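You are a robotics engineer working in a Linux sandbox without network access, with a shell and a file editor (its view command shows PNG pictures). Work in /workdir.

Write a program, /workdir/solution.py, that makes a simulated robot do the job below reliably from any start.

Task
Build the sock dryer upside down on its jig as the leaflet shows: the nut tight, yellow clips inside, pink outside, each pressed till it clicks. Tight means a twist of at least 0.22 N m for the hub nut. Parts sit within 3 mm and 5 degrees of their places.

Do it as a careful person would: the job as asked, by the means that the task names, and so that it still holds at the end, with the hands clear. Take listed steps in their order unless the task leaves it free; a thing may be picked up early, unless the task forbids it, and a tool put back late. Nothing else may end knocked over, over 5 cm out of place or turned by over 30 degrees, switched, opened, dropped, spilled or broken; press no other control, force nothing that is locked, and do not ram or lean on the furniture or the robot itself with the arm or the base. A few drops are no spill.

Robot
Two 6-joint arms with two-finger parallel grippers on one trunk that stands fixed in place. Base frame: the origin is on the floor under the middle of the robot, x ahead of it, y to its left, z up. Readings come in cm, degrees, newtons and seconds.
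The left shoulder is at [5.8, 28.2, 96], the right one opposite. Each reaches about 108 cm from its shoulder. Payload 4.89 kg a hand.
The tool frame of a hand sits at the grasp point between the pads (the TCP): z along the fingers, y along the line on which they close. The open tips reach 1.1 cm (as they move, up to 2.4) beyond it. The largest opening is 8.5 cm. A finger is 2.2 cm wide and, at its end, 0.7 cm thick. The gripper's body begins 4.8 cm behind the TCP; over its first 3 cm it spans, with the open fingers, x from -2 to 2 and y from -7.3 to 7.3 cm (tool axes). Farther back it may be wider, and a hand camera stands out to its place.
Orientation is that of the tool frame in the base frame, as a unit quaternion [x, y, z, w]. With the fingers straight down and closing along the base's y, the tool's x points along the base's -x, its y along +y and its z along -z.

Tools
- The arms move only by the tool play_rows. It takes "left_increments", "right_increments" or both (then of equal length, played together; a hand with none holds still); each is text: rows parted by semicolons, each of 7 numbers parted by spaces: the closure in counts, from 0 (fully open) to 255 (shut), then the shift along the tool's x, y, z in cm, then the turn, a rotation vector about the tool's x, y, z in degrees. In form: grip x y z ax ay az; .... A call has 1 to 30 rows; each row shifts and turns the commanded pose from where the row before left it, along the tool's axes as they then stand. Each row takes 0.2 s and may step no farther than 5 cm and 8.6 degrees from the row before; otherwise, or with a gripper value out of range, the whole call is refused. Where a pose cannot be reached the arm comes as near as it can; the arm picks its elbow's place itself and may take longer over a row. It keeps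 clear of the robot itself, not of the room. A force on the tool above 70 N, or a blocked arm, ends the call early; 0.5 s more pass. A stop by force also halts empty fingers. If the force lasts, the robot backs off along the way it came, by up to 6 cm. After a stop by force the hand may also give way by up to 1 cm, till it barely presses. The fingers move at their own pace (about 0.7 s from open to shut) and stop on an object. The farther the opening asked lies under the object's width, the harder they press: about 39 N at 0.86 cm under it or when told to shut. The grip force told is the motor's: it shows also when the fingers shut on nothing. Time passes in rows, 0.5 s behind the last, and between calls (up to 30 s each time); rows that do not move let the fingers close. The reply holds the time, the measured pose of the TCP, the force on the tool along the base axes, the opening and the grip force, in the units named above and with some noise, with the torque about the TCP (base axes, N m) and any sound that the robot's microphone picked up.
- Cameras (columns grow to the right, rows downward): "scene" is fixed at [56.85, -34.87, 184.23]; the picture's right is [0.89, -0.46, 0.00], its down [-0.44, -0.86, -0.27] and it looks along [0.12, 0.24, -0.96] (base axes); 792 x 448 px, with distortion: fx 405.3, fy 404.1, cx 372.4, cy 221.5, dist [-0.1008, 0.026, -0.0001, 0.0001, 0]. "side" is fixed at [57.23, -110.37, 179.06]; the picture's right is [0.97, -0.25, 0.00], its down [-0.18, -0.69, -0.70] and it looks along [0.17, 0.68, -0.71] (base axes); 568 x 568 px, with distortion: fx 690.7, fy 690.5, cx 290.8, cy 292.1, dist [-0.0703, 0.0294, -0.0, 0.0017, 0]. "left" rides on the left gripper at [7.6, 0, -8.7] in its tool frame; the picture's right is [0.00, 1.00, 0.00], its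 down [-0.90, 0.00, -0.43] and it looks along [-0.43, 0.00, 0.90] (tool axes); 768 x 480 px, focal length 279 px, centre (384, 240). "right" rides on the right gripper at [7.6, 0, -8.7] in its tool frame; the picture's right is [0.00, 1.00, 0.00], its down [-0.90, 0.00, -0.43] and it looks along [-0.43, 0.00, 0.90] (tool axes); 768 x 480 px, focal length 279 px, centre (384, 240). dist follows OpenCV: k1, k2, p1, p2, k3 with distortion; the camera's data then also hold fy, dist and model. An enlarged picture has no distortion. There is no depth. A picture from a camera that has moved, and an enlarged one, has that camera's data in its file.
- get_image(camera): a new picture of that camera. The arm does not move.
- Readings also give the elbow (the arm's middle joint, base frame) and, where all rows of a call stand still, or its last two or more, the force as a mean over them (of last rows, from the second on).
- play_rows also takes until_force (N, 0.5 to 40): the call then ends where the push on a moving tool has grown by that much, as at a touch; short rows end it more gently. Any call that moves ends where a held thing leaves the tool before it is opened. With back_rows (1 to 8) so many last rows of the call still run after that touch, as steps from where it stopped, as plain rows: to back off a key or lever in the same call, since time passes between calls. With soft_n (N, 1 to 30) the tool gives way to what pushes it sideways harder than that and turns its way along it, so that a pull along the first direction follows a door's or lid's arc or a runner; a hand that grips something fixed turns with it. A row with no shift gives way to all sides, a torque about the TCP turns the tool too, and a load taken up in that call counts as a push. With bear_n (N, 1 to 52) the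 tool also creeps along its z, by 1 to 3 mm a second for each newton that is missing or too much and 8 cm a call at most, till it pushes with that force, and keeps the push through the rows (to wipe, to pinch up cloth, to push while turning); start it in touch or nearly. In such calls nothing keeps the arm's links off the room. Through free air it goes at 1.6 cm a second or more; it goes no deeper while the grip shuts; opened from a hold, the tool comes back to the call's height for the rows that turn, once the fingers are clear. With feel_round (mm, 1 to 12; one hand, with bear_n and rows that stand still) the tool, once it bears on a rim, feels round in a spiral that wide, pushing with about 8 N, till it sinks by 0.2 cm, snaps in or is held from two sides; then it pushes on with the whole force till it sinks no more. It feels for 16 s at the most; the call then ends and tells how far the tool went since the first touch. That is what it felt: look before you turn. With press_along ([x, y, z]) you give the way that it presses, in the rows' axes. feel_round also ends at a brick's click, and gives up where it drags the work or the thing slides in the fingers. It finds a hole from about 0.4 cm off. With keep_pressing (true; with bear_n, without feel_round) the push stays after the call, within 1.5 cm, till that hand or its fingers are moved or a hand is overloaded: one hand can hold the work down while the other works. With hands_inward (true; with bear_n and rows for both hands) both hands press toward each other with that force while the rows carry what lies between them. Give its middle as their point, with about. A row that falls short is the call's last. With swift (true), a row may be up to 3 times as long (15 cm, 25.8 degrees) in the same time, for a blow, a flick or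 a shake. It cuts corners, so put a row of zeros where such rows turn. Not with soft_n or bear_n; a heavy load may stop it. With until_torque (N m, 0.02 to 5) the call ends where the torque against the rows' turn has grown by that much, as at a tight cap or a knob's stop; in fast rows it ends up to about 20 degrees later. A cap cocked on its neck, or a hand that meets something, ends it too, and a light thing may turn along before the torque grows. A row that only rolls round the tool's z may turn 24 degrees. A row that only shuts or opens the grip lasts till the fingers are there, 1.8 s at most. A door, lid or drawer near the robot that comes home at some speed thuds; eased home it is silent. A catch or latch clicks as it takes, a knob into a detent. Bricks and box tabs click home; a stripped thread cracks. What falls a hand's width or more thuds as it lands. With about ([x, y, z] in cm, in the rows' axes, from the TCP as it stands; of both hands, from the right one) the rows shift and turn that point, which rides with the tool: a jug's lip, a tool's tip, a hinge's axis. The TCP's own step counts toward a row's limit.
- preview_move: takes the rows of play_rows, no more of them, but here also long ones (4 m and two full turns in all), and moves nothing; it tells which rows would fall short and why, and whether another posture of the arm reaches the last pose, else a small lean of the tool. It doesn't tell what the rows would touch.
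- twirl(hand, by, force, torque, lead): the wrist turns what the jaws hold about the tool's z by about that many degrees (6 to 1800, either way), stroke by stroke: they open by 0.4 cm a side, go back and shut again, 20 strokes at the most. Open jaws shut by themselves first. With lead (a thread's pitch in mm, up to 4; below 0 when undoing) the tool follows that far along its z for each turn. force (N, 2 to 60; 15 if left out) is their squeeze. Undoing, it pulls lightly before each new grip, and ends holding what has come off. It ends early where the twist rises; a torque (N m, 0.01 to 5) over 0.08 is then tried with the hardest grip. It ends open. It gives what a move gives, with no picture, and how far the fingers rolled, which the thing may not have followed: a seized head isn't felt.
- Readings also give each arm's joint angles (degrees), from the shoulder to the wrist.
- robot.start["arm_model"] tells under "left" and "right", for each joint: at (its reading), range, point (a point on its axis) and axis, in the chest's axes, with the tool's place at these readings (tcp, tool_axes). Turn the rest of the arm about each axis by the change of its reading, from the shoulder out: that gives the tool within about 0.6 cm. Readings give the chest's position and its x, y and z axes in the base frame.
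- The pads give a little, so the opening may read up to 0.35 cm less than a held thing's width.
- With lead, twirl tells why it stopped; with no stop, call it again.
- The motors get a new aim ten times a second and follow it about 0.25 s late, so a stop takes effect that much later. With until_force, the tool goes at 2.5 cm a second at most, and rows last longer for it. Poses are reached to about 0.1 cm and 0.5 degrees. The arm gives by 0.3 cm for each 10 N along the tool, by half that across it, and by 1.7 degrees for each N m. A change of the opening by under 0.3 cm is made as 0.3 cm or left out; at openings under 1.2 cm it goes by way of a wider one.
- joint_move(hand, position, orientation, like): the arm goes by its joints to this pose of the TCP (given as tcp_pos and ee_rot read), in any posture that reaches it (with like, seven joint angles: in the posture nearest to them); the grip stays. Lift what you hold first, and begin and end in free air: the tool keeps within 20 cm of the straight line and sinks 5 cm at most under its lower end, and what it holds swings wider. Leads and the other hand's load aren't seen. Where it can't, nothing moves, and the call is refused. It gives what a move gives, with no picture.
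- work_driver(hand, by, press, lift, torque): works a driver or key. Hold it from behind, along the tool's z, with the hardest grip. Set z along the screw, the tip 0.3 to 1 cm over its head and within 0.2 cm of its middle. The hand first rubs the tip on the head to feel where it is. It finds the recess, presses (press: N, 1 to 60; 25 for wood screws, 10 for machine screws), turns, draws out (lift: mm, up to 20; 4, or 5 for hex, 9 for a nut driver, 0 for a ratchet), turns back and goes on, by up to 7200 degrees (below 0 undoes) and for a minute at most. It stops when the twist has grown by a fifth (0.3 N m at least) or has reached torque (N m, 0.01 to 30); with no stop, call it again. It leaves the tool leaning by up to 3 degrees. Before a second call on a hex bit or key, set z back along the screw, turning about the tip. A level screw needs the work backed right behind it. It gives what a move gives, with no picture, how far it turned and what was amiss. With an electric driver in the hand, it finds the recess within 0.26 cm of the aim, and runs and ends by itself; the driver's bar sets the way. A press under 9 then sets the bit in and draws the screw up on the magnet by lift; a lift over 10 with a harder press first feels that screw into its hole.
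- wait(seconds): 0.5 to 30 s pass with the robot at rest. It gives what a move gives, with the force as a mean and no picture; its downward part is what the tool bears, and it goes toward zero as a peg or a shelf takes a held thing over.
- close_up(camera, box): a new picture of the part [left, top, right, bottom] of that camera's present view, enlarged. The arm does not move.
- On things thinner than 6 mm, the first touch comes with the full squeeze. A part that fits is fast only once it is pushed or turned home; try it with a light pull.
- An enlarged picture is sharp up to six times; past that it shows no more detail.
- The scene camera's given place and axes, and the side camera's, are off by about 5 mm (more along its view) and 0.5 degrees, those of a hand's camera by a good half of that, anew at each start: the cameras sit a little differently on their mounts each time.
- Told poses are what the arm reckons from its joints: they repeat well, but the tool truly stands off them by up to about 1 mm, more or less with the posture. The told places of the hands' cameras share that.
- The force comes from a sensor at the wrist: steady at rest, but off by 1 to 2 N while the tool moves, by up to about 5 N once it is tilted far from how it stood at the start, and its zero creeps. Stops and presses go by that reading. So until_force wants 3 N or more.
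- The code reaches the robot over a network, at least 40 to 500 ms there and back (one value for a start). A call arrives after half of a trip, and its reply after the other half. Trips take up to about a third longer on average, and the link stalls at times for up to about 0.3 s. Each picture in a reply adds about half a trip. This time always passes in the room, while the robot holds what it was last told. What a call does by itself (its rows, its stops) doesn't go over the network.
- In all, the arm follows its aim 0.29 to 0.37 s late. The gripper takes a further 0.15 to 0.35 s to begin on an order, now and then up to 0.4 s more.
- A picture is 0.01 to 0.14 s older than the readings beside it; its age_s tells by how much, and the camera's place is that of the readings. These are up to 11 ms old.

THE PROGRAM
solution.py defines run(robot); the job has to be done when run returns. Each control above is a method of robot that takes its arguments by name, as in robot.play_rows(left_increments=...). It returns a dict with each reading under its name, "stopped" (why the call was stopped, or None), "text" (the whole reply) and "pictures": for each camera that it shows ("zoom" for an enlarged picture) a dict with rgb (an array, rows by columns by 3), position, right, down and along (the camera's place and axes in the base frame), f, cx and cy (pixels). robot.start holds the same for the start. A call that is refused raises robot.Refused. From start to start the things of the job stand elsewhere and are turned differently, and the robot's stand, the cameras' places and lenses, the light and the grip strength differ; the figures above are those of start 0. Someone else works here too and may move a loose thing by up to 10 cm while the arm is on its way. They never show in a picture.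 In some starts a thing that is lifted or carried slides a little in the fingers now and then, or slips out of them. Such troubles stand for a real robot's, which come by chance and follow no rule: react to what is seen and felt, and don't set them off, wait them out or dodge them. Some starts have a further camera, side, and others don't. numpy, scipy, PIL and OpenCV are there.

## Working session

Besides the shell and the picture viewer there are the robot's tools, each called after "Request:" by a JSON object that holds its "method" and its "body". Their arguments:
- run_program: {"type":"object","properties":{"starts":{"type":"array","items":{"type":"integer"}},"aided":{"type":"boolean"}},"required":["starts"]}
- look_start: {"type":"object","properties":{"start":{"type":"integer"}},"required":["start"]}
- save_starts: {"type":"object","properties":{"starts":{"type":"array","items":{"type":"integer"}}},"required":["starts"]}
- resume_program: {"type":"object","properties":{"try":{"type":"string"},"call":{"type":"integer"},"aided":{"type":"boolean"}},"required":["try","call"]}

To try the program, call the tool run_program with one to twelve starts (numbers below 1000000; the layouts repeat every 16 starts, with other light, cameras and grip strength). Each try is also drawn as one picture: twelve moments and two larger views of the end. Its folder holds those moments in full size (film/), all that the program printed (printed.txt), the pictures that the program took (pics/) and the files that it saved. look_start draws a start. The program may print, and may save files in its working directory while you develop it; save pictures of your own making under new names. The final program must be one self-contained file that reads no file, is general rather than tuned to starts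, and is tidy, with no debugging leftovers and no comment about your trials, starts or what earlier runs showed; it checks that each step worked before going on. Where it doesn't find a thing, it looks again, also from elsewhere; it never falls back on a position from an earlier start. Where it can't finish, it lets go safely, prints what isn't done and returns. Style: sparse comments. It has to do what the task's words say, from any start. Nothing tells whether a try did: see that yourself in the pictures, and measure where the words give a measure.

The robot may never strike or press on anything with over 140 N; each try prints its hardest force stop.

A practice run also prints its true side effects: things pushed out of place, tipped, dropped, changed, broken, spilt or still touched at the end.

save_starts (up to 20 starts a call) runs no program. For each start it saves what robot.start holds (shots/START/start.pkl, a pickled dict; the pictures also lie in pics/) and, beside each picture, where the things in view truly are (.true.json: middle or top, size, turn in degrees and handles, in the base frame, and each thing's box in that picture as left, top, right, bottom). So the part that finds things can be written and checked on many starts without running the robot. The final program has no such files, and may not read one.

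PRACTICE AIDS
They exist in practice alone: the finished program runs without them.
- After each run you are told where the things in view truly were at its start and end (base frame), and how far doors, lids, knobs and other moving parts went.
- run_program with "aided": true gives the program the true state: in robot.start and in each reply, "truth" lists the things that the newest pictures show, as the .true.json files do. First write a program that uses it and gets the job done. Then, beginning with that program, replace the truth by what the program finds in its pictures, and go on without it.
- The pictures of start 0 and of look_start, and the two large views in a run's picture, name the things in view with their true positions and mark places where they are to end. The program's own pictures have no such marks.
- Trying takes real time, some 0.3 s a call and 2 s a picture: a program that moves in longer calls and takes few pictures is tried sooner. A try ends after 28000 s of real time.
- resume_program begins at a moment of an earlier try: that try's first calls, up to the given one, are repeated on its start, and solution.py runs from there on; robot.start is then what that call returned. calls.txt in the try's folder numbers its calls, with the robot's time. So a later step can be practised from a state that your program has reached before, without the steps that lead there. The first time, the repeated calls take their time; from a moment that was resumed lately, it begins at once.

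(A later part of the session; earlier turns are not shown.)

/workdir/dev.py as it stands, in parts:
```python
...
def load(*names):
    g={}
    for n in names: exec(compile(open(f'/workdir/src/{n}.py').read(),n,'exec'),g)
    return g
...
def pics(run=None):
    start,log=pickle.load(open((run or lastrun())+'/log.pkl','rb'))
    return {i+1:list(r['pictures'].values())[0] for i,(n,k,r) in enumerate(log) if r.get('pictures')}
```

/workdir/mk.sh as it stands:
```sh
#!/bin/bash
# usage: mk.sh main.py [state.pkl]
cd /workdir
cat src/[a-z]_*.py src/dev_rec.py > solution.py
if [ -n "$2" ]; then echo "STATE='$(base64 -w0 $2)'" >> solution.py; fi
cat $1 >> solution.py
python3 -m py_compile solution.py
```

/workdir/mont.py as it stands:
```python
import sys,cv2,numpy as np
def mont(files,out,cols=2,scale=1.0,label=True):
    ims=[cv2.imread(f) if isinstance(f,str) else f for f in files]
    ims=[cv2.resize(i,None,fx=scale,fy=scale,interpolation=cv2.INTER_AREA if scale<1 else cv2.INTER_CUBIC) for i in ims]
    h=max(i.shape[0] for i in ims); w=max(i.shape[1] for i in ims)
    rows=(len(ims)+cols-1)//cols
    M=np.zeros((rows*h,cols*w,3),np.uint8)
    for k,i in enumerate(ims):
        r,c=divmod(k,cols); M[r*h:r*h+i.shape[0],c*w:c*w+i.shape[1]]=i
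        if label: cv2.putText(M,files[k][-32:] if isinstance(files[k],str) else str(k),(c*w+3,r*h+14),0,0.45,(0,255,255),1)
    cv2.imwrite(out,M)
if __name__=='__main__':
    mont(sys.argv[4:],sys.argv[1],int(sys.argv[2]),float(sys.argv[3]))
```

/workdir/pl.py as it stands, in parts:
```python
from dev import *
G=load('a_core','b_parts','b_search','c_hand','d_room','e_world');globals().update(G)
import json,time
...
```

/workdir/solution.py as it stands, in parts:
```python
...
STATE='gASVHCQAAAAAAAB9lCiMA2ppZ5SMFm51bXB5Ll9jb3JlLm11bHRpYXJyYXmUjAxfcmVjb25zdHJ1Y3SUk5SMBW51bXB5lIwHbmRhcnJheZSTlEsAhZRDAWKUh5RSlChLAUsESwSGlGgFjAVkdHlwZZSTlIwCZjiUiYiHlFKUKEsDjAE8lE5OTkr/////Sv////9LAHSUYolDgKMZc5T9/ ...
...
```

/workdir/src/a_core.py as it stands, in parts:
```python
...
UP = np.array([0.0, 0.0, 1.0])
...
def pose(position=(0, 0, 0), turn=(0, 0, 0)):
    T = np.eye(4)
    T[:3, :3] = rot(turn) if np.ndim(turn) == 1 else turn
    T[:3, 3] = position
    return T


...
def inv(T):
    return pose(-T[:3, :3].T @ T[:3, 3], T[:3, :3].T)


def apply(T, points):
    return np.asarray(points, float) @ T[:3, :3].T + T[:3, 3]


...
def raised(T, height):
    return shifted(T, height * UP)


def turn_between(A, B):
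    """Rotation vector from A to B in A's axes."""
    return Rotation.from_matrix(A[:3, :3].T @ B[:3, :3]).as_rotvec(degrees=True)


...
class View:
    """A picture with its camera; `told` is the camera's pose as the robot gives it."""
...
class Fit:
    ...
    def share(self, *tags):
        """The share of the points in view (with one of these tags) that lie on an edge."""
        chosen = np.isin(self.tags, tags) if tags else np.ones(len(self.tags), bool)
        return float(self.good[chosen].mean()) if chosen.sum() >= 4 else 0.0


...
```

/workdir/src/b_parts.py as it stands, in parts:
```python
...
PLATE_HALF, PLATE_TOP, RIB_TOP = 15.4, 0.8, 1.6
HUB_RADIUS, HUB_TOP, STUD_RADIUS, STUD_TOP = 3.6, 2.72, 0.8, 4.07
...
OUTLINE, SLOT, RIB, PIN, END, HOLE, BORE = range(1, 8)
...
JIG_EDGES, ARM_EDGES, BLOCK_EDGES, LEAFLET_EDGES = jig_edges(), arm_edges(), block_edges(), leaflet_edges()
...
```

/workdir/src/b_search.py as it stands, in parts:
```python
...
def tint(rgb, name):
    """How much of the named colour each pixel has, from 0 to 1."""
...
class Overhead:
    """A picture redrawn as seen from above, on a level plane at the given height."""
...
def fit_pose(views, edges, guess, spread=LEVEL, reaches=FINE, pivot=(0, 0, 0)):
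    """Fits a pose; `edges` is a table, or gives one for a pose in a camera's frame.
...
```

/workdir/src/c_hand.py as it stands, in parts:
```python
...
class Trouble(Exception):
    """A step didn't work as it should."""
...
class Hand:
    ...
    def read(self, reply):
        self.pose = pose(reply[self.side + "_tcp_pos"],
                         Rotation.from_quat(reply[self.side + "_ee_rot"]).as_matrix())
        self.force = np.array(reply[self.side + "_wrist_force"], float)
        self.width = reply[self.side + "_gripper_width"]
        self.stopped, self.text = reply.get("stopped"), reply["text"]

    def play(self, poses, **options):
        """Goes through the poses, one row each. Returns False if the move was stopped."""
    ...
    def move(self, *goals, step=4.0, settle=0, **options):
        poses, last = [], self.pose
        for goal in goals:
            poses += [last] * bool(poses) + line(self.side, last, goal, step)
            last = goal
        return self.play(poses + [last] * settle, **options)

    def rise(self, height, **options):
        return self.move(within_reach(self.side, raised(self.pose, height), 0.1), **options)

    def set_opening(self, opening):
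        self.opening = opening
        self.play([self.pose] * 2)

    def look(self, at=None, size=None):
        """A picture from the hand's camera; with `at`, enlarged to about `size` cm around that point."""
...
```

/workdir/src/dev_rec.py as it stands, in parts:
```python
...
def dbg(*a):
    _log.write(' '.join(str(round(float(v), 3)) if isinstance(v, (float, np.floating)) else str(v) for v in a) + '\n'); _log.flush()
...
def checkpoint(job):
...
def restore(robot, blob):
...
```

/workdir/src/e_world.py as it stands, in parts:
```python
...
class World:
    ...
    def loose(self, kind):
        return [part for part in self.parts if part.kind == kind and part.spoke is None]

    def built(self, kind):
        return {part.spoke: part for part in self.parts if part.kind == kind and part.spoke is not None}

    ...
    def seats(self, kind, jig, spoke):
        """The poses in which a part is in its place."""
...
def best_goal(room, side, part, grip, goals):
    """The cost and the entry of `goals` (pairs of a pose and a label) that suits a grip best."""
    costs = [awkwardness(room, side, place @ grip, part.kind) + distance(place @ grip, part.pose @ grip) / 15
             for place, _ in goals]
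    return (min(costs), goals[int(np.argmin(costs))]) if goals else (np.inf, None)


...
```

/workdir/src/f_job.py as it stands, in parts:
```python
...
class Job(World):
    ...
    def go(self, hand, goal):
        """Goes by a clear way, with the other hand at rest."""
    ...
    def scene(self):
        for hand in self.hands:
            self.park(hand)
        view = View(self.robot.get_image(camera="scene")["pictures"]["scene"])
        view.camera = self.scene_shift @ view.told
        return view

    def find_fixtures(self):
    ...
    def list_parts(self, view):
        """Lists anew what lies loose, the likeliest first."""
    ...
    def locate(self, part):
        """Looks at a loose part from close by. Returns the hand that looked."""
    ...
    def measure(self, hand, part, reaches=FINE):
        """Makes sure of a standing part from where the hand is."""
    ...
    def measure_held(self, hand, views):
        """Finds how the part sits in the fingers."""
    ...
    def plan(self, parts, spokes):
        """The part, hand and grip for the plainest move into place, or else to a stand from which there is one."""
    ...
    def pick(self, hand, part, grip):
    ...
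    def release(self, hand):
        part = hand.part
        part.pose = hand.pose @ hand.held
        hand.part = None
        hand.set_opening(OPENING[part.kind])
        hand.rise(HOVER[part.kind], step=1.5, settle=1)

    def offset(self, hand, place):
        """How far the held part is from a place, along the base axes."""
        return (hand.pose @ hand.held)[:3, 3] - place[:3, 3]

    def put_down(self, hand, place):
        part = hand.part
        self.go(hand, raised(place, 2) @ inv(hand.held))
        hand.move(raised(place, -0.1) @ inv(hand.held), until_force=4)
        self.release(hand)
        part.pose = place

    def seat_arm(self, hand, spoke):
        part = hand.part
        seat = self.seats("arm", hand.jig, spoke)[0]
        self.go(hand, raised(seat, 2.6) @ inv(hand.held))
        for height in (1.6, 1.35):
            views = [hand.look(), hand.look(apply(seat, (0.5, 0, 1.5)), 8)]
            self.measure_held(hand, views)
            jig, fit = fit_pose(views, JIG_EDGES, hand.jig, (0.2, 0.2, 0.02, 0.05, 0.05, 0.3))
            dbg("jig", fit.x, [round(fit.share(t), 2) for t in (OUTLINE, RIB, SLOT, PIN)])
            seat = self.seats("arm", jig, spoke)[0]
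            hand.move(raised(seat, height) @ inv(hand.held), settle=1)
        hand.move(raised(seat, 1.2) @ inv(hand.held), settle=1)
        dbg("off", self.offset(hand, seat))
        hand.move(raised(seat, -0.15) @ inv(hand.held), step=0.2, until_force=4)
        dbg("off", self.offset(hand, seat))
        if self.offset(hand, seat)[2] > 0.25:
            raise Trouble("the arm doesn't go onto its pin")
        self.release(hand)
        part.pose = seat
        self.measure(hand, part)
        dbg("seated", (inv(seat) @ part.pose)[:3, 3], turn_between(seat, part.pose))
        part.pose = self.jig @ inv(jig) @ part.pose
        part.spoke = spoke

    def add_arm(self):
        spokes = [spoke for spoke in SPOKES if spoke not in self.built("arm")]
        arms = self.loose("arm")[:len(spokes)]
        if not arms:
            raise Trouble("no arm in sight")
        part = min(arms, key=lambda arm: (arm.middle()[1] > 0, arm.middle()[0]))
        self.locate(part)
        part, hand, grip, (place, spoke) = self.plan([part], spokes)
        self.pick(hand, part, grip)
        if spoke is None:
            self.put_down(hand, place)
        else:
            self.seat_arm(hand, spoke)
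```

View /workdir/v/a.png

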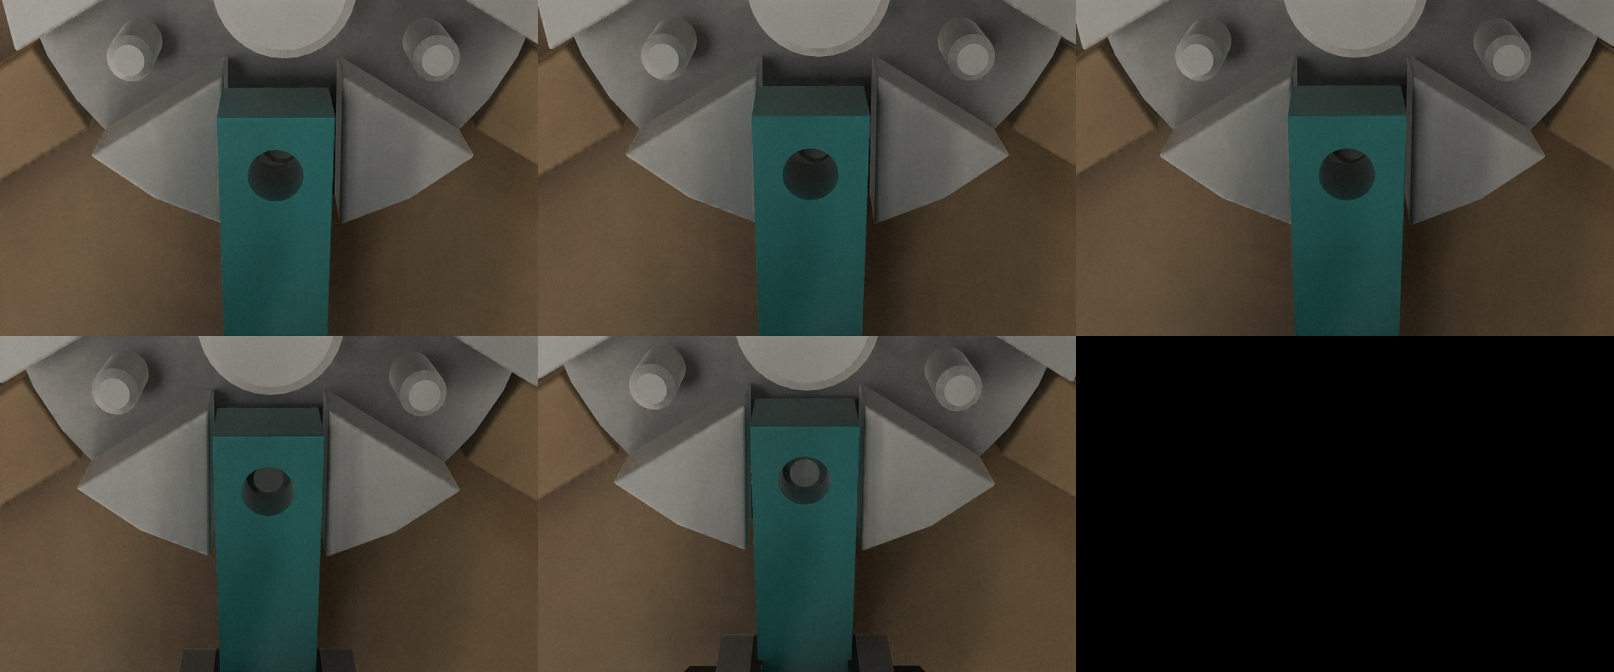

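```bash
cd /workdir; cat > t2.py <<'E'
def main(robot):
    job=restore(robot,STATE);h=job.hands[1];h.read(robot.start);h.opening=0
    job.hands[0].read(robot.start)
    at=h.jig[:3,3]+UP*3.5
    at=at+2.3*(h.pose[:3,3]-at)/np.linalg.norm(h.pose[:3,3]-at)
    h.look(at,4)
    h.play([h.pose]*2,bear_n=6,feel_round=3,press_along=list(-h.pose[2,:3]))
    h.look(at,4)
    h.play([h.pose]*2)
    h.set_opening(2.4)
    h.rise(3)
    h.look(at,4)
E
./mk.sh t2.py runs/009_start0/state_20.pkl
cat > last.sh <<'E'
#!/bin/bash
cd /workdir; cut -c1-${1:-200} $(ls -d runs/* | tail -1)/log.txt; python3 - <<'F'
from dev import *
from mont import mont
P=pics()
if P: mont([np.ascontiguousarray(p['rgb'][...,::-1]) for p in list(P.values())[-9:]],'v/a.png',3,.6,label=False)
F
E
chmod +x last.sh
```

```text
(no output)
```

Request:
{"method": "resume_program", "body": {"try": "runs/009_start0", "call": 39}}

```text
start 0: the program ran to its end; ended at 82 s after 7 calls; force stops 0; side effects: none; picture: runs/011_start0/film.png
truly, at the start (base frame, cm): dryer arm middle [75.4, 22.4, 74.7], turned -89.0 degrees; dryer arm middle [66.2, -28.5, 74.7], turned -68.0 degrees; dryer arm middle [67.7, 7.2, 74.7], turned 31.0 degrees; dryer arm middle [68.7, -53.1, 74.7], turned -155.0 degrees; dryer arm middle [70.3, 21.4, 74.7], turned 101.0 degrees; dryer arm middle [74.7, -36.7, 74.7], turned -98.0 degrees; hub nut middle [108.1, 24.8, 75.2], turned 168.0 degrees; yellow sock clip middle [80.0, 28.0, 78.0], turned -90.0 degrees; yellow sock clip middle [80.0, 22.5, 78.0], turned -90.0 degrees; yellow sock clip middle [80.0, 17.0, 78.0], turned -90.0 degrees; yellow sock clip middle [85.6, 28.0, 78.0], turned -90.0 degrees; yellow sock clip middle [85.6, 22.5, 78.0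], turned -90.0 degrees; yellow sock clip middle [85.6, 17.0, 78.0], turned -90.0 degrees; pink sock clip middle [80.0, -35.0, 78.0], turned -90.0 degrees; pink sock clip middle [80.0, -40.5, 78.0], turned -90.0 degrees; pink sock clip middle [80.0, -46.0, 78.0], turned -90.0 degrees
truly, at the end (base frame, cm): dryer arm middle [75.4, 22.4, 74.7], turned -89.0 degrees; dryer arm middle [70.7, -13.3, 76.3], turned -150.0 degrees; dryer arm middle [67.7, 7.2, 74.7], turned 31.0 degrees; dryer arm middle [68.7, -53.1, 74.7], turned -155.0 degrees; dryer arm middle [70.3, 21.4, 74.7], turned 101.0 degrees; dryer arm middle [74.7, -36.7, 74.7], turned -98.0 degrees; hub nut middle [108.1, 24.8, 75.2], turned 168.0 degrees; yellow sock clip middle [80.0, 28.0, 78.0], turned -90.0 degrees; yellow sock clip middle [80.0, 22.5, 78.0], turned -90.0 degrees; yellow sock clip middle [80.0, 17.0, 78.0], turned -90.0 degrees; yellow sock clip middle [85.6, 28.0, 78.0], turned -90.0 degrees; yellow sock clip middle [85.6, 22.5, 78.0], turned -90.0 degrees; yellow sock clip middle [85.6, 17.0, 78.0], turned -90.0 degrees; pink sock clip middle [80.0, -35.0, 78.0], turned -90.0 degrees; pink sock clip middle [80.0, -40.5, 78.0], turned -90.0 degrees; pink sock clip middle [80.0, -46.0, 78.0], turned -90.0 degrees
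```

```bash
cd /workdir; ./last.sh 600
```

```text
   #1 close_up right
   #2 play_ r t 76.4 [72.79, -12.09, 78.16] F [-0.2, -0.3, 1.2] M [0.03, -0.05, 0.02] w 1.41 38.7 {'bear_n': 6, 'feel_round': 3, 'press_along': [np.float64(-0.010062198091101726), np.float64(0.006343418493628122), np.float64(0.9999292541032034)]} ['the right tool went since the first touch: [-0.08, -0.09, -1.01]', 'stopped in row 2 (right hand): it sank and bears again, or is held from two sides; the commanded pose is now the measured one']
   #3 close_up right
   #4 play_ r t 78.0 [72.81, -12.09, 78.16] F [-0.3, -0.2, 0.4] M [0.03, -0.03, 0.02] w 1.41 38.8  
   #5 play_ r t 80.0 [72.81, -12.09, 78.16] F [-0.2, -0.2, 0.6] M [0.03, -0.03, 0.02] w 2.39 0.1  
   #6 play_ r t 81.0 [72.77, -12.1, 81.18] F [-0.2, 0.2, 0.5] M [-0.04, -0.02, -0.02] w 2.39 0.0  
   #7 close_up right
```

View /workdir/v/a.png

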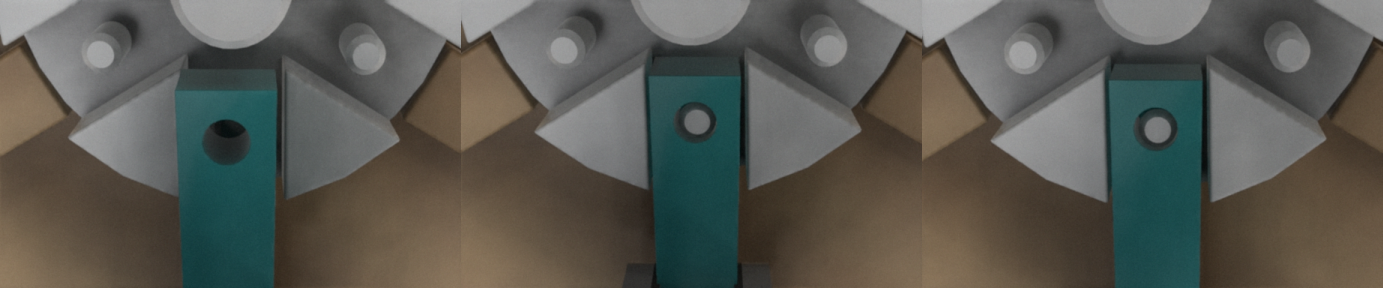

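```bash
cd /workdir; python3 - <<'E'
p='/workdir/src/f_job.py';s=open(p).read()
a=s.index('    def seat_arm');b=s.index('    def add_arm')
s=s[:a]+'''    def lower_into(self, hand, seat, rim, depth):
        """Lowers the held part past a rim to a depth (both heights over its seat), feeling for the way if need be."""
        for height in (rim + 0.5, rim + 0.25):
            hand.move(raised(seat, height) @ inv(hand.held), settle=1)
        dbg("off", self.offset(hand, seat))
        hand.move(raised(seat, -0.15) @ inv(hand.held), step=0.2, until_force=4)
        dbg("off", self.offset(hand, seat))
        if self.offset(hand, seat)[2] > depth:
            hand.play([hand.pose] * 2, bear_n=8, feel_round=4, press_along=(-hand.pose[2, :3]).round(3).tolist())
            dbg("off", self.offset(hand, seat))
        return self.offset(hand, seat)[2] <= depth

    def measure_jig(self, hand, views):
        jig, fit = fit_pose(views, JIG_EDGES, hand.jig, (0.2, 0.2, 0.02, 0.05, 0.05, 0.3))
        dbg("jig", fit.x, [round(fit.share(t), 2) for t in (OUTLINE, RIB, SLOT, PIN)])
        return jig

    def seat_arm(self, hand, spoke):
        part = hand.part
        seat = self.seats("arm", hand.jig, spoke)[0]
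        self.go(hand, raised(seat, 2.6) @ inv(hand.held))
        views = [hand.look(), hand.look(apply(seat, (0.5, 0, 1.5)), 8)]
        self.measure_held(hand, views)
        jig = self.measure_jig(hand, views)
        seat = self.seats("arm", jig, spoke)[0]
        if not self.lower_into(hand, seat, HUB_TOP - RIB_TOP, 0.25):
            raise Trouble("the arm doesn't go onto its pin")
        self.release(hand)
        part.pose = seat
        self.measure(hand, part)
        dbg("seated", (inv(seat) @ part.pose)[:3, 3], turn_between(seat, part.pose))
        part.pose = self.jig @ inv(jig) @ part.pose
        part.spoke = spoke

'''+s[b:]+'''
    def add_nut(self):
        if not self.loose("nut"):
            raise Trouble("no nut in sight")
        part = self.loose("nut")[0]
        self.locate(part)
        part, hand, grip, (place, spoke) = self.plan([part], [0])
        self.pick(hand, part, grip)
        if spoke is None:
            self.put_down(hand, place)
            return
        self.go(hand, raised(place, 2.8) @ inv(hand.held))
        views = [hand.look(), hand.look(apply(place, (0, 0, 2)), 10)]
        self.measure_held(hand, views)
        place = self.measure_jig(hand, views) @ inv(hand.jig) @ place
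        self.nut_seat = place
        checkpoint(self)
        raise SystemExit
'''
open(p,'w').write(s)
p='/workdir/src/e_world.py';s=open(p).read()
s=s.replace('''    costs = [awk''','''    if part.kind == "nut" and grip[2, 2] > -0.999:
        goals = [(place, spoke) for place, spoke in goals if spoke is None]
    costs = [awk''')
open(p,'w').write(s)
E
cat > t1.py <<'E'
def main(robot):
    job=Job(robot)
    job.find_fixtures();checkpoint(job)
    while True:
        try: (job.add_arm if len(job.built('arm'))<6 else job.add_nut)();checkpoint(job)
        except SystemExit: return
        except Trouble as e:
            dbg('TROUBLE',e)
            if any(h.part for h in job.hands) or robot.n>300: return
            for h in job.hands:
                if h.pose[2,3]<82: h.set_opening(2.8);h.rise(4)
            job.list_parts(job.scene())
E
./mk.sh t1.py
```

```text
(no output)
```

Request:
{"method": "run_program", "body": {"starts": [0,1,3,9], "aided": true}}

```text
start 0: the program ran to its end; ended at 350 s after 184 calls; force stops 0; side effects: dryer nut is still touched; picture: runs/012_start0/film.png
truly, at the start (base frame, cm): dryer arm middle [75.4, 22.4, 74.7], turned -89.0 degrees; dryer arm middle [66.2, -28.5, 74.7], turned -68.0 degrees; dryer arm middle [67.7, 7.2, 74.7], turned 31.0 degrees; dryer arm middle [68.7, -53.1, 74.7], turned -155.0 degrees; dryer arm middle [70.3, 21.4, 74.7], turned 101.0 degrees; dryer arm middle [74.7, -36.7, 74.7], turned -98.0 degrees; hub nut middle [108.1, 24.8, 75.2], turned 168.0 degrees; yellow sock clip middle [80.0, 28.0, 78.0], turned -90.0 degrees; yellow sock clip middle [80.0, 22.5, 78.0], turned -90.0 degrees; yellow sock clip middle [80.0, 17.0, 78.0], turned -90.0 degrees;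 yellow sock clip middle [85.6, 28.0, 78.0], turned -90.0 degrees; yellow sock clip middle [85.6, 22.5, 78.0], turned -90.0 degrees; yellow sock clip middle [85.6, 17.0, 78.0], turned -90.0 degrees; pink sock clip middle [80.0, -35.0, 78.0], turned -90.0 degrees; pink sock clip middle [80.0, -40.5, 78.0], turned -90.0 degrees; pink sock clip middle [80.0, -46.0, 78.0], turned -90.0 degrees
truly, at the end (base frame, cm): dryer arm middle [86.0, -13.3, 76.3], turned -29.0 degrees; dryer arm middle [70.7, -13.4, 76.3], turned -149.0 degrees; dryer arm middle [78.1, -0.2, 76.3], turned 91.0 degrees; dryer arm middle [85.8, -4.6, 76.3], turned 30.0 degrees; dryer arm middle [70.6, -4.6, 76.3], turned 150.0 degrees; dryer arm middle [78.4, -17.8, 76.3], turned -89.0 degrees; hub nut middle [78.3, -9.0, 80.7], turned 133.0 degrees; yellow sock clip middle [80.0, 28.0, 78.0], turned -90.0 degrees; yellow sock clip middle [80.0, 22.5, 78.0], turned -90.0 degrees; yellow sock clip middle [80.0, 17.0, 78.0], turned -90.0 degrees; yellow sock clip middle [85.6, 28.0, 78.0], turned -90.0 degrees; yellow sock clip middle [85.6, 22.5, 78.0], turned -90.0 degrees; yellow sock clip middle [85.6, 17.0, 78.0], turned -90.0 degrees; pink sock clip middle [80.0, -35.0, 78.0], turned -90.0 degrees; pink sock clip middle [80.0, -40.5, 78.0], turned -90.0 degrees; pink sock clip middle [80.0, -46.0, 78.0], turned -90.0 degrees

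start 1: the program ran to its end; ended at 327 s after 137 calls; force stops 0; side effects: none; picture: runs/012_start1/film.png
truly, at the start (base frame, cm): dryer arm middle [70.6, 19.6, 74.7], turned 38.0 degrees; dryer arm middle [73.7, -22.8, 74.7], turned -44.0 degrees; dryer arm middle [101.2, 44.1, 74.7], turned 94.0 degrees; dryer arm middle [100.8, -11.3, 74.7], turned -111.0 degrees; dryer arm middle [101.9, 33.9, 74.7], turned -180.0 degrees; dryer arm middle [89.0, -43.5, 74.7], turned 171.0 degrees; hub nut middle [99.0, 22.1, 75.2], turned 127.0 degrees; yellow sock clip middle [85.0, 38.0, 78.0], turned -90.0 degrees; yellow sock clip middle [85.0, 32.5, 78.0], turned -90.0 degrees; yellow sock clip middle [85.0, 27.0, 78.0], turned -90.0 degrees; yellow sock clip middle [90.6, 38.0, 78.0], turned -90.0 degrees; yellow sock clip middle [90.6, 32.5, 78.0], turned -90.0 degrees; yellow sock clip middle [90.6, 27.0, 78.0], turned -90.0 degrees; pink sock clip middle [85.0, -25.0, 78.0], turned -90.0 degrees; pink sock clip middle [85.0, -30.5, 78.0], turned -90.0 degrees; pink sock clip middle [85.0, -36.0, 78.0], turned -90.0 degrees
truly, at the end (base frame, cm): dryer arm middle [78.3, 18.0, 74.7], turned 23.0 degrees; dryer arm middle [83.0, -7.8, 76.3], turned -92.0 degrees; dryer arm middle [101.2, 44.1, 74.7], turned 94.0 degrees; dryer arm middle [75.6, 5.4, 76.3], turned 150.0 degrees; dryer arm middle [101.9, 33.9, 74.7], turned -180.0 degrees; dryer arm middle [75.7, -3.4, 76.3], turned -150.0 degrees; hub nut middle [99.0, 22.1, 75.2], turned 127.0 degrees; yellow sock clip middle [85.0, 38.0, 78.0], turned -90.0 degrees; yellow sock clip middle [85.0, 32.5, 78.0], turned -90.0 degrees; yellow sock clip middle [85.0, 27.0, 78.0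], turned -90.0 degrees; yellow sock clip middle [90.6, 38.0, 78.0], turned -90.0 degrees; yellow sock clip middle [90.6, 32.5, 78.0], turned -90.0 degrees; yellow sock clip middle [90.6, 27.0, 78.0], turned -90.0 degrees; pink sock clip middle [85.0, -25.0, 78.0], turned -90.0 degrees; pink sock clip middle [85.0, -30.5, 78.0], turned -90.0 degrees; pink sock clip middle [85.0, -36.0, 78.0], turned -90.0 degrees

start 3: the program ran to its end; ended at 687 s after 304 calls; force stops 0; side effects: none; picture: runs/012_start3/film.png
truly, at the start (base frame, cm): dryer arm middle [72.7, 20.7, 74.7], turned -128.0 degrees; dryer arm middle [105.7, -39.1, 74.7], turned -27.0 degrees; dryer arm middle [64.1, 0.4, 74.7], turned -92.0 degrees; dryer arm middle [73.7, -44.2, 74.7], turned 160.0 degrees; dryer arm middle [102.4, 28.5, 74.7], turned 80.0 degrees; dryer arm middle [72.6, -28.1, 74.7], turned 107.0 degrees; hub nut middle [101.1, 13.7, 75.2], turned 108.0 degrees; yellow sock clip middle [85.0, 33.0, 78.0], turned -90.0 degrees; yellow sock clip middle [85.0, 27.5, 78.0], turned -90.0 degrees; yellow sock clip middle [85.0, 22.0, 78.0], turned -90.0 degrees; yellow sock clip middle [90.6, 33.0, 78.0], turned -90.0 degrees; yellow sock clip middle [90.6, 27.5, 78.0], turned -90.0 degrees; yellow sock clip middle [90.6, 22.0, 78.0], turned -90.0 degrees; pink sock clip middle [85.0, -30.0, 78.0], turned -90.0 degrees; pink sock clip middle [85.0, -35.5, 78.0], turned -90.0 degrees; pink sock clip middle [85.0, -41.0, 78.0], turned -90.0 degrees
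truly, at the end (base frame, cm): dryer arm middle [75.6, 0.3, 76.3], turned 150.0 degrees; dryer arm middle [90.8, -8.5, 76.3], turned -30.0 degrees; dryer arm middle [83.3, 4.7, 76.3], turned 89.0 degrees; dryer arm middle [75.7, -8.5, 76.3], turned -149.0 degrees; dryer arm middle [90.8, 0.4, 76.3], turned 30.0 degrees; dryer arm middle [83.3, -12.8, 76.3], turned -90.0 degrees; hub nut middle [101.1, 13.7, 75.2], turned 108.0 degrees; yellow sock clip middle [85.0, 33.0, 78.0], turned -90.0 degrees; yellow sock clip middle [85.0, 27.5, 78.0], turned -90.0 degrees; yellow sock clip middle [85.0, 22.0, 78.0], turned -90.0 degrees; yellow sock clip middle [90.6, 33.0, 78.0], turned -90.0 degrees; yellow sock clip middle [90.6, 27.5, 78.0], turned -90.0 degrees; yellow sock clip middle [90.6, 22.0, 78.0], turned -90.0 degrees; pink sock clip middle [85.0, -30.0, 78.0], turned -90.0 degrees; pink sock clip middle [85.0, -35.5, 78.0], turned -90.0 degrees; pink sock clip middle [85.0, -41.0, 78.0], turned -90.0 degrees

start 9: the program ran to its end; ended at 379 s after 162 calls; force stops 0; side effects: dryer nut is still touched; picture: runs/012_start9/film.png
truly, at the start (base frame, cm): dryer arm middle [85.7, 6.7, 74.7], turned 165.0 degrees; dryer arm middle [72.0, -44.8, 74.7], turned 13.0 degrees; dryer arm middle [107.2, 17.1, 74.7], turned 17.0 degrees; dryer arm middle [80.4, -33.2, 74.7], turned 5.0 degrees; dryer arm middle [79.1, 26.8, 74.7], turned -92.0 degrees; dryer arm middle [103.2, -49.0, 74.7], turned 69.0 degrees; hub nut middle [95.8, -29.9, 75.2], turned -97.0 degrees; yellow sock clip middle [85.0, 23.0, 78.0], turned -90.0 degrees; yellow sock clip middle [85.0, 17.5, 78.0], turned -90.0 degrees; yellow sock clip middle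 [85.0, 12.0, 78.0], turned -90.0 degrees; yellow sock clip middle [90.6, 23.0, 78.0], turned -90.0 degrees; yellow sock clip middle [90.6, 17.5, 78.0], turned -90.0 degrees; yellow sock clip middle [90.6, 12.0, 78.0], turned -90.0 degrees; pink sock clip middle [85.0, -40.0, 78.0], turned -90.0 degrees; pink sock clip middle [85.0, -45.5, 78.0], turned -90.0 degrees; pink sock clip middle [85.0, -51.0, 78.0], turned -90.0 degrees
truly, at the end (base frame, cm): dryer arm middle [75.8, -9.6, 76.3], turned 150.0 degrees; dryer arm middle [75.8, -18.5, 76.3], turned -149.0 degrees; dryer arm middle [90.9, -18.5, 76.3], turned -31.0 degrees; dryer arm middle [83.3, -22.8, 76.3], turned -91.0 degrees; dryer arm middle [82.9, -5.2, 76.3], turned 94.0 degrees; dryer arm middle [90.8, -9.5, 76.3], turned 32.0 degrees; hub nut middle [83.4, -14.0, 80.8], turned -127.0 degrees; yellow sock clip middle [85.0, 23.0, 78.0], turned -90.0 degrees; yellow sock clip middle [85.0, 17.5, 78.0], turned -90.0 degrees; yellow sock clip middle [85.0, 12.0, 78.0], turned -90.0 degrees; yellow sock clip middle [90.6, 23.0, 78.0], turned -90.0 degrees; yellow sock clip middle [90.6, 17.5, 78.0], turned -90.0 degrees; yellow sock clip middle [90.6, 12.0, 78.0], turned -90.0 degrees; pink sock clip middle [85.0, -40.0, 78.0], turned -90.0 degrees; pink sock clip middle [85.0, -45.5, 78.0], turned -90.0 degrees; pink sock clip middle [85.0, -51.0, 78.0], turned -90.0 degrees
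```

```bash
cd /workdir; for r in $(ls -d runs/* | tail -4); do echo == $r; grep -v -E '^   #|listed|^off|^jig|^measure|^locate|checkpoint|^calib|^fixt' $r/log.txt | cut -c1-150 | tail -12; done
```

```text
== runs/012_start0
seated [0.053 0.05  0.   ] [-0.    -0.011 -0.114]
plan arm 10.649 left (array([ 3.686, -0.37 ,  3.052]), array([-0.985,  0.036, -0.17 ]), array([ 0.174,  0.205, -0.963]), array([ 80.13 , -10.132,  75.
held arm [-0.086 -0.081 -0.03  -0.163  0.216 -1.278] 0.824 153 T:est-true [-0.19 -0.06  0.05] yaw -0.1 tilt 0.2/0
held arm [ 0.012 -0.007 -0.002  0.037 -0.424 -0.194] 0.715 249 T:est-true [-0.12 -0.06  0.05] yaw 0.1 tilt 0.1/0
seated [ 0.073 -0.032 -0.013] [-0.002  0.031  1.058]
TROUBLE the nut isn't where it was
TROUBLE the nut isn't where it was
plan nut 7.675 left (array([-0.812,  0.218,  3.076]), array([-0.837,  0.224, -0.5  ]), array([ 0.483, -0.129, -0.866]), array([85.055, 36.527, 74.01 ]
held nut [ 0.043 -0.053 -0.048  0.116  0.535  0.   ] 0.886 70 T:est-true [-0.13 -0.03 -0.04] yaw 14.1 tilt 0.6/0
plan nut 4.198 left (array([0.   , 0.   , 2.832]), array([-0.866, -0.5  ,  0.   ]), array([ 0.,  0., -1.]), array([78.136, -8.986, 76.804]), 0)
held nut [ 0.034 -0.016  0.009 -0.059  0.083 -0.   ] 0.741 58 T:est-true [-0.16 -0.01  0.06] yaw -73.1 tilt 0.1/0
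held nut [-0.004 -0.     0.013 -0.128  0.21  -0.001] 0.707 116 T:est-true [-0.13  0.01  0.1 ] yaw -73.1 tilt 0.7/1
== runs/012_start1
TROUBLE the arm isn't where it was
TROUBLE the arm isn't where it was
TROUBLE the arm isn't where it was
plan arm 6.566 right (array([5.163, 0.   , 2.702]), array([-0.766,  0.   ,  0.643]), array([-0.643,  0.   , -0.766]), array([81.257,  2.21 , 75.597]),
held arm [-0.021  0.068  0.033  0.107  0.416  0.086] 0.756 90 T:est-true [-0.11 -0.12 -0.09] yaw 0.2 tilt 0.4/0
held arm [-0.002  0.003 -0.016 -0.402  0.063 -0.201] 0.831 148 T:est-true [-0.16  0.11 -0.04] yaw -0.2 tilt 0.4/1
seated [ 0.077  0.065 -0.005] [-0.     0.001  0.115]
plan arm 2.059 left (array([4.   , 0.   , 2.559]), array([-1.,  0.,  0.]), array([ 0.,  0., -1.]), array([83.252,  3.341, 75.596]), 90)
TROUBLE the arm isn't where it was
plan arm 2.094 left (array([4.   , 0.   , 2.559]), array([-1.,  0.,  0.]), array([ 0.,  0., -1.]), array([83.252,  3.341, 75.596]), 90)
held arm [ 0.018 -0.027  0.022  0.061  0.154 -0.085] 0.991 110 T:est-true [ 0.02 -0.    0.  ] yaw 0.3 tilt 0.1/0
TROUBLE the left hand was stopped on its way (stopped in row 8 (left hand): the held thing left the tool; the commanded pose is now the measured one)
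== runs/012_start3
TROUBLE the nut isn't where it was
TROUBLE the nut isn't where it was
TROUBLE the nut isn't where it was
TROUBLE the nut isn't where it was
TROUBLE the nut isn't where it was
TROUBLE the nut isn't where it was
TROUBLE the nut isn't where it was
TROUBLE the nut isn't where it was
TROUBLE the nut isn't where it was
TROUBLE the nut isn't where it was
TROUBLE the nut isn't where it was
TROUBLE the nut isn't where it was
== runs/012_start9
seated [ 0.052  0.006 -0.001] [-0.001  0.015  3.314]
plan arm 4.647 left (array([ 4.314, -0.   ,  2.713]), array([ 0.985, -0.   , -0.174]), array([-0.174,  0.   , -0.985]), array([ 81.352, -12.843,  75.5
held arm [ 0.04  -0.019  0.039  0.209 -0.254 -0.011] 0.99 99 T:est-true [ 0.08 -0.07 -0.03] yaw -0.0 tilt 0.4/0
held arm [ 0.007 -0.001  0.009 -0.293 -0.091 -0.03 ] 0.925 240 T:est-true [ 0.05 -0.04  0.08] yaw 0.2 tilt 0.2/0
seated [-0.041 -0.069 -0.004] [-0.    -0.016  0.153]
plan arm 13.532 left (array([5.096, 0.326, 3.123]), array([-0.866, -0.104, -0.489]), array([ 0.5  , -0.18 , -0.847]), array([ 85.34 , -15.136,  75.595
held arm [-0.043  0.086 -0.054 -1.134 -0.107  1.873] 0.849 172 T:est-true [ 0.09 -0.02  0.07] yaw -0.2 tilt 1.1/2
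held arm [ 0.059  0.001 -0.029 -0.791 -0.114  0.104] 0.804 255 T:est-true [ 0.09 -0.02 -0.02] yaw 0.4 tilt 1.1/1
seated [ 0.12  -0.07  -0.016] [ 0.     0.028 -0.232]
plan nut 2.461 right (array([0.   , 0.   , 2.832]), array([ 0.5  , -0.866,  0.   ]), array([ 0.,  0., -1.]), array([ 83.173, -14.02 ,  76.795]), 0)
held nut [ 0.057 -0.124  0.021 -0.3   -0.083  0.   ] 0.738 61 T:est-true [-0.08  0.02  0.05] yaw -83.1 tilt 0.4/0
held nut [ 0.    -0.001  0.012 -0.368 -0.217  0.   ] 0.727 121 T:est-true [-0.15  0.02  0.05] yaw -82.9 tilt 0.4/0
```

```bash
cd /workdir; grep -B16 'seated.* 3.314' runs/012_start9/log.txt | cut -c1-330; echo; grep -v listed runs/012_start1/log.txt | grep -B5 TROUBLE | cut -c1-250 | head -50; grep -v listed runs/012_start3/log.txt | grep -B3 TROUBLE | cut -c1-250 | head -12;  grep -v listed runs/012_start0/log.txt | grep -B3 TROUBLE | cut -c1-250 | head -12
```

```text
   #100 play_ l t 234.0 [83.47, -5.67, 80.64] F [0.2, 0.6, -0.7] M [-0.09, 0.04, 0.01] w 1.39 37.7  
   #101 get_image left
   #102 close_up left
held arm [-0.013 -0.013 -0.087  0.269  1.204 -0.094] 0.779 217 T:est-true [-0.01 -0.01 -0.01] yaw -0.1 tilt 1.3/1
jig [ 0.051  0.009  0.01  -0.014  0.068  0.111] [0.71, 0.42, 0.84, 0.44]
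   #103 play_ l t 236.8 [83.35, -5.62, 79.75] F [0.3, 0.6, -0.3] M [-0.09, 0.05, 0.01] w 1.39 37.8  
   #104 play_ l t 238.3 [83.48, -5.69, 79.46] F [-0.1, 0.4, -0.6] M [-0.06, -0.02, 0.01] w 1.39 37.5  
off [ 0.067 -0.011  1.34 ]
   #105 play_ l t 240.2 [83.43, -5.72, 79.15] F [-1.4, 1.1, -0.9] M [-0.01, -0.03, -0.07] w 1.39 37.6 {'until_force': 4} ["stopped in row 5 (left hand): the force on the tool changed by as much as was asked; the commanded pose now lies on the row's line, as far along as the tool got"]
off [-0.003 -0.037  1.022]
   #106 play_ l t 258.6 [82.96, -5.58, 78.13] F [-1.4, -7.7, 8.2] M [0.14, -0.06, 0.08] w 1.39 37.9 {'bear_n': 8, 'feel_round': 4, 'press_along': [0.008, -0.003, 1.0]} ['the left tool went since the first touch: [-0.49, 0.13, -0.02]']
off [-0.098  0.123 -0.024]
   #107 play_ l t 260.9 [82.96, -5.6, 78.13] F [-0.7, 0.9, -0.5] M [-0.13, -0.1, 0.0] w 2.4 0.0  
   #108 play_ l t 262.5 [83.01, -5.25, 80.71] F [0.1, 0.0, -0.3] M [-0.01, 0.0, 0.0] w 2.4 0.0  
   #109 close_up left
measure arm [ 0.052  0.006 -0.001 -0.001  0.015  3.314] 0.903 175 T:est-true [ 0.09 -0.04 -0.  ] yaw 0.5 tilt 0.1/0
seated [ 0.052  0.006 -0.001] [-0.001  0.015  3.314]

seated [-0.109 -0.006 -0.007] [ 0.    -0.015  0.029]
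checkpoint 59
   #60 play_ r t 126.3 [109.73, -52.65, 92.09] F [-1.4, 0.1, 0.1] M [0.04, -0.12, 0.0] w 2.36 0.0  
   #61 close_up right
locate arm []
TROUBLE the arm isn't where it was
   #62 play_ r t 132.3 [39.96, -38.12, 103.77] F [0.4, -0.9, -0.2] M [0.13, 0.06, 0.0] w 2.36 0.0  
   #63 get_image scene
   #64 play_ r t 139.4 [109.88, -52.45, 92.01] F [-1.2, -0.2, 0.8] M [0.07, -0.02, 0.03] w 2.36 0.1  
   #65 close_up right
locate arm []
TROUBLE the arm isn't where it was
   #66 play_ r t 145.6 [40.0, -37.88, 104.03] F [0.6, -0.2, -0.4] M [0.03, 0.11, -0.01] w 2.36 0.1  
   #67 get_image scene
   #68 play_ r t 152.8 [109.81, -52.38, 91.7] F [-1.1, -0.2, 1.0] M [0.06, 0.0, 0.04] w 2.36 0.1  
   #69 close_up right
locate arm []
TROUBLE the arm isn't where it was
   #70 play_ r t 159.0 [39.93, -38.27, 103.65] F [0.2, 0.2, -0.2] M [-0.03, 0.04, 0.01] w 2.36 0.1  
   #71 get_image scene
   #72 play_ r t 166.2 [109.88, -52.44, 92.07] F [-1.5, -0.1, 1.3] M [0.06, -0.01, 0.02] w 2.36 0.1  
   #73 close_up right
locate arm []
TROUBLE the arm isn't where it was
   #74 play_ r t 172.2 [39.94, -38.19, 103.98] F [0.5, -0.8, -0.6] M [0.11, 0.1, -0.01] w 2.36 0.1  
   #75 get_image scene
   #76 play_ r t 179.4 [109.82, -52.57, 92.33] F [-1.5, 0.1, 1.0] M [0.05, -0.04, 0.01] w 2.36 0.1  
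   #77 close_up right
locate arm []
TROUBLE the arm isn't where it was
   #78 play_ r t 186.2 [40.03, -38.08, 103.91] F [0.5, 0.1, 0.3] M [-0.02, 0.09, 0.01] w 2.36 0.0  
   #79 get_image scene
   #80 play_ r t 193.4 [109.9, -52.69, 92.38] F [-1.1, -0.6, 2.2] M [0.11, 0.1, 0.08] w 2.36 0.0  
   #81 close_up right
locate arm []
TROUBLE the arm isn't where it was
   #82 play_ r t 199.2 [39.96, -38.06, 103.89] F [0.2, -0.4, -0.4] M [0.07, 0.06, 0.0] w 2.36 0.2  
   #83 get_image scene
   #84 play_ r t 206.3 [109.8, -52.55, 91.95] F [-1.4, -0.1, 1.0] M [0.05, -0.03, 0.02] w 2.36 0.2  
   #85 close_up right
locate arm []
TROUBLE the arm isn't where it was
   #86 play_ r t 212.3 [39.93, -38.38, 104.03] F [0.0, -0.2, -0.5] M [0.04, 0.03, -0.01] w 2.36 0.0  
   #87 get_image scene
   #88 play_ r t 219.6 [109.86, -52.4, 92.06] F [-1.3, 0.1, 0.7] M [0.05, -0.04, 0.02] w 2.36 0.1  
   #89 close_up right
locate arm []
TROUBLE the arm isn't where it was
   #90 play_ r t 225.6 [39.88, -38.35, 104.02] F [0.3, -0.3, 0.1] M [0.07, 0.06, 0.0] w 2.36 0.1  
   #91 get_image scene
   #139 play_ l t 213.9 [96.95, 15.15, 89.84] F [-0.5, -0.6, -0.2] M [0.05, -0.11, 0.05] w 2.35 0.1  
   #140 close_up left
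locate nut [(array([101.28 ,  13.585]), 0.013799756160739914, [0.0, 0.56, 0.0, 0.0, 0.0])]
TROUBLE the nut isn't where it was
--
   #143 play_ l t 225.6 [96.77, 14.92, 89.83] F [-0.5, -0.7, -0.2] M [0.07, -0.12, 0.05] w 2.35 0.1  
   #144 close_up left
locate nut [(array([101.289,  13.622]), -0.04978532902872891, [0.0, 0.58, 0.0, 0.0, 0.0])]
TROUBLE the nut isn't where it was
--
   #147 play_ l t 237.3 [96.91, 14.95, 89.8] F [-0.2, -0.6, -0.2] M [0.04, -0.08, 0.03] w 2.35 0.0  
   #148 close_up left
   #64 play_ r t 127.5 [73.94, -42.52, 79.56] F [0.1, -0.1, 0.9] M [0.02, 0.0, 0.0] w 2.36 0.1  
   #65 close_up right
measure arm [0. 0. 0. 0. 0. 0.] 0.0 150 T:est-true [ 9.29 -1.75 -0.  ] yaw 2.0 tilt 0.0/0
TROUBLE the arm isn't where it was
--
   #150 play_ l t 282.4 [103.68, 26.02, 90.08] F [2.3, -0.5, -0.2] M [0.03, 0.28, 0.03] w 2.39 0.1  
   #151 close_up left
locate nut [(array([108.18 ,  24.759]), 0.13143546790342076, [0.0, 0.54, 0.0, 0.0, 0.0])]
TROUBLE the nut isn't where it was
--
   #154 play_ l t 295.3 [103.8, 25.76, 89.92] F [2.5, 0.1, -0.5] M [-0.03, 0.28, -0.04] w 2.39 0.0  
   #155 close_up left
```

```bash
cd /workdir; grep 'listed arm' runs/012_start1/log.txt | head -14; grep -v listed runs/012_start1/log.txt | tail -32 | cut -c1-200;  python3 - <<'E'
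from dev import *
G=load('a_core','b_parts','b_search');globals().update(G)
from mont import mont
P=pics('runs/012_start1');Q=pics('runs/012_start3');R=pics('runs/012_start0');S=pics('runs/012_start9')
v=View(P[3]);o=Overhead(v,74.9)
t=np.repeat((tint(o.rgb,'teal')*255).astype('u1')[...,None],3,2)
B=lambda p:np.ascontiguousarray(p['rgb'][...,::-1])
mont([o.rgb.astype('u1')[::-1,::-1,::-1].copy(),t[::-1,::-1].copy(),B(P[61]),B(Q[140]),B(R[151]),B(R[184]),B(S[162]),B(S[161]),B(S[sorted(S)[-3]])],'v/a.png',3,.75,label=False)
E
```

```text
  listed arm [70.672 19.525 74.699] 37.338 1.927
  listed arm [ 73.577 -22.479  74.7  ] 135.887 1.905
  listed arm [102.025  33.822  74.7  ] 0.072 1.837
  listed arm [101.317  43.897  74.7  ] 93.938 1.763
  listed arm [ 88.742 -43.084  74.7  ] 170.93 1.676
  listed arm [120.046 -53.598  74.7  ] 94.715 1.628
  listed arm [100.609 -11.034  74.7  ] 68.8 1.545
  listed arm [70.683 19.535 74.699] 37.374 1.919
  listed arm [102.024  33.83   74.7  ] 0.125 1.847
  listed arm [101.318  43.906  74.7  ] 93.978 1.766
  listed arm [120.042 -53.541  74.7  ] 94.76 1.602
  listed arm [100.61  -11.035  74.7  ] 68.807 1.555
  listed arm [70.68  19.526 74.699] 37.331 1.92
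  listed arm [102.025  33.833  74.7  ] 0.185 1.842
checkpoint 116
   #117 play_ r t 290.9 [44.26, -33.16, 104.06] F [-0.1, 0.2, 0.0] M [-0.01, 0.01, 0.02] w 2.36 0.1  
   #118 play_ r t 292.5 [40.07, -38.12, 104.02] F [0.1, -0.2, -0.9] M [0.02, 0.03, 0.0] w 2.36 0.0  
   #119 play_ l t 296.6 [73.88, 18.52, 89.54] F [-0.9, 0.1, 0.5] M [0.0, -0.12, 0.01] w 8.53 0.0  
   #120 close_up left
locate arm [(array([65.4  , 15.659]), 37.53235774313847, [0.0, 0.78, 1.0, 1.0, 0.5]), (array([75.709, 23.58 ]), -142.46348473977403, [0.0, 0.78, 1.0, 0.0, 0.05])]
plan arm 2.059 left (array([4.   , 0.   , 2.559]), array([-1.,  0.,  0.]), array([ 0.,  0., -1.]), array([83.252,  3.341, 75.596]), 90)
   #121 play_ l t 300.4 [68.6, 18.06, 79.52] F [-0.8, -0.8, 0.2] M [0.11, -0.13, 0.02] w 2.36 0.1  
   #122 close_up left
measure arm [ 0.01   0.135  0.     0.    -0.     0.764] 0.048 186 T:est-true [-3.57 -4.1  -0.01] yaw 0.3 tilt 0.0/0
TROUBLE the arm isn't where it was
   #123 play_ l t 302.5 [68.61, 18.07, 79.55] F [-0.7, -0.6, 0.4] M [0.1, -0.13, 0.02] w 2.76 0.1  
   #124 play_ l t 303.6 [68.61, 18.1, 83.54] F [-0.5, -0.3, -0.1] M [0.05, -0.09, -0.01] w 2.76 0.1  
   #125 play_ l t 307.8 [40.02, 38.2, 103.9] F [-0.3, -0.7, -0.2] M [0.12, -0.08, 0.0] w 2.76 0.1  
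   #126 get_image scene
   #127 play_ l t 313.8 [77.45, 22.88, 89.73] F [-1.3, -0.5, 0.0] M [0.09, -0.2, 0.0] w 2.76 0.1  
   #128 close_up left
locate arm [(array([68.838, 19.93 ]), 37.45728822114404, [0.0, 0.8, 1.0, 1.0, 0.53]), (array([79.159, 27.838]), -142.5454768384811, [0.0, 0.8, 1.0, 0.0, 0.07])]
plan arm 2.094 left (array([4.   , 0.   , 2.559]), array([-1.,  0.,  0.]), array([ 0.,  0., -1.]), array([83.252,  3.341, 75.596]), 90)
   #129 play_ l t 317.6 [71.95, 22.34, 79.59] F [-1.1, -0.4, 0.0] M [0.06, -0.16, 0.02] w 2.36 0.1  
   #130 close_up left
measure arm [ 0.017  0.021 -0.    -0.     0.013 -0.028] 1.0 174 T:est-true [ 0.    0.01 -0.01] yaw -0.6 tilt 0.0/0
   #131 play_ l t 318.9 [72.03, 22.43, 79.05] F [-0.1, -0.3, 0.0] M [0.05, -0.03, 0.01] w 2.36 0.1  
   #132 play_ l t 320.9 [72.03, 22.43, 76.57] F [-0.6, -0.4, 0.1] M [0.06, -0.11, 0.02] w 2.36 0.0 {'until_force': 5} 
   #133 close_up left
measure arm [ 0.011 -0.003  0.019 -0.    -0.01   0.024] 0.993 135 T:est-true [0.01 0.01 0.01] yaw -0.5 tilt 0.0/0
   #134 play_ l t 323.1 [72.03, 22.43, 76.56] F [-0.5, -0.3, 0.1] M [0.05, -0.08, 0.03] w 1.4 44.7  
   #135 play_ l t 324.4 [72.02, 22.42, 78.03] F [-0.3, -0.6, -0.9] M [0.09, -0.05, 0.0] w 1.4 45.0  
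   #136 close_up left
held arm [ 0.018 -0.027  0.022  0.061  0.154 -0.085] 0.991 110 T:est-true [ 0.02 -0.    0.  ] yaw 0.3 tilt 0.1/0
   #137 play_ l t 327.1 [80.07, 11.51, 80.71] F [-0.7, -0.4, -0.4] M [0.05, -0.1, -0.01] w 0.0 36.3  ['stopped in row 8 (left hand): the held thing left the tool; the commanded pose is now the measure
TROUBLE the left hand was stopped on its way (stopped in row 8 (left hand): the held thing left the tool; the commanded pose is now the measured one)
```

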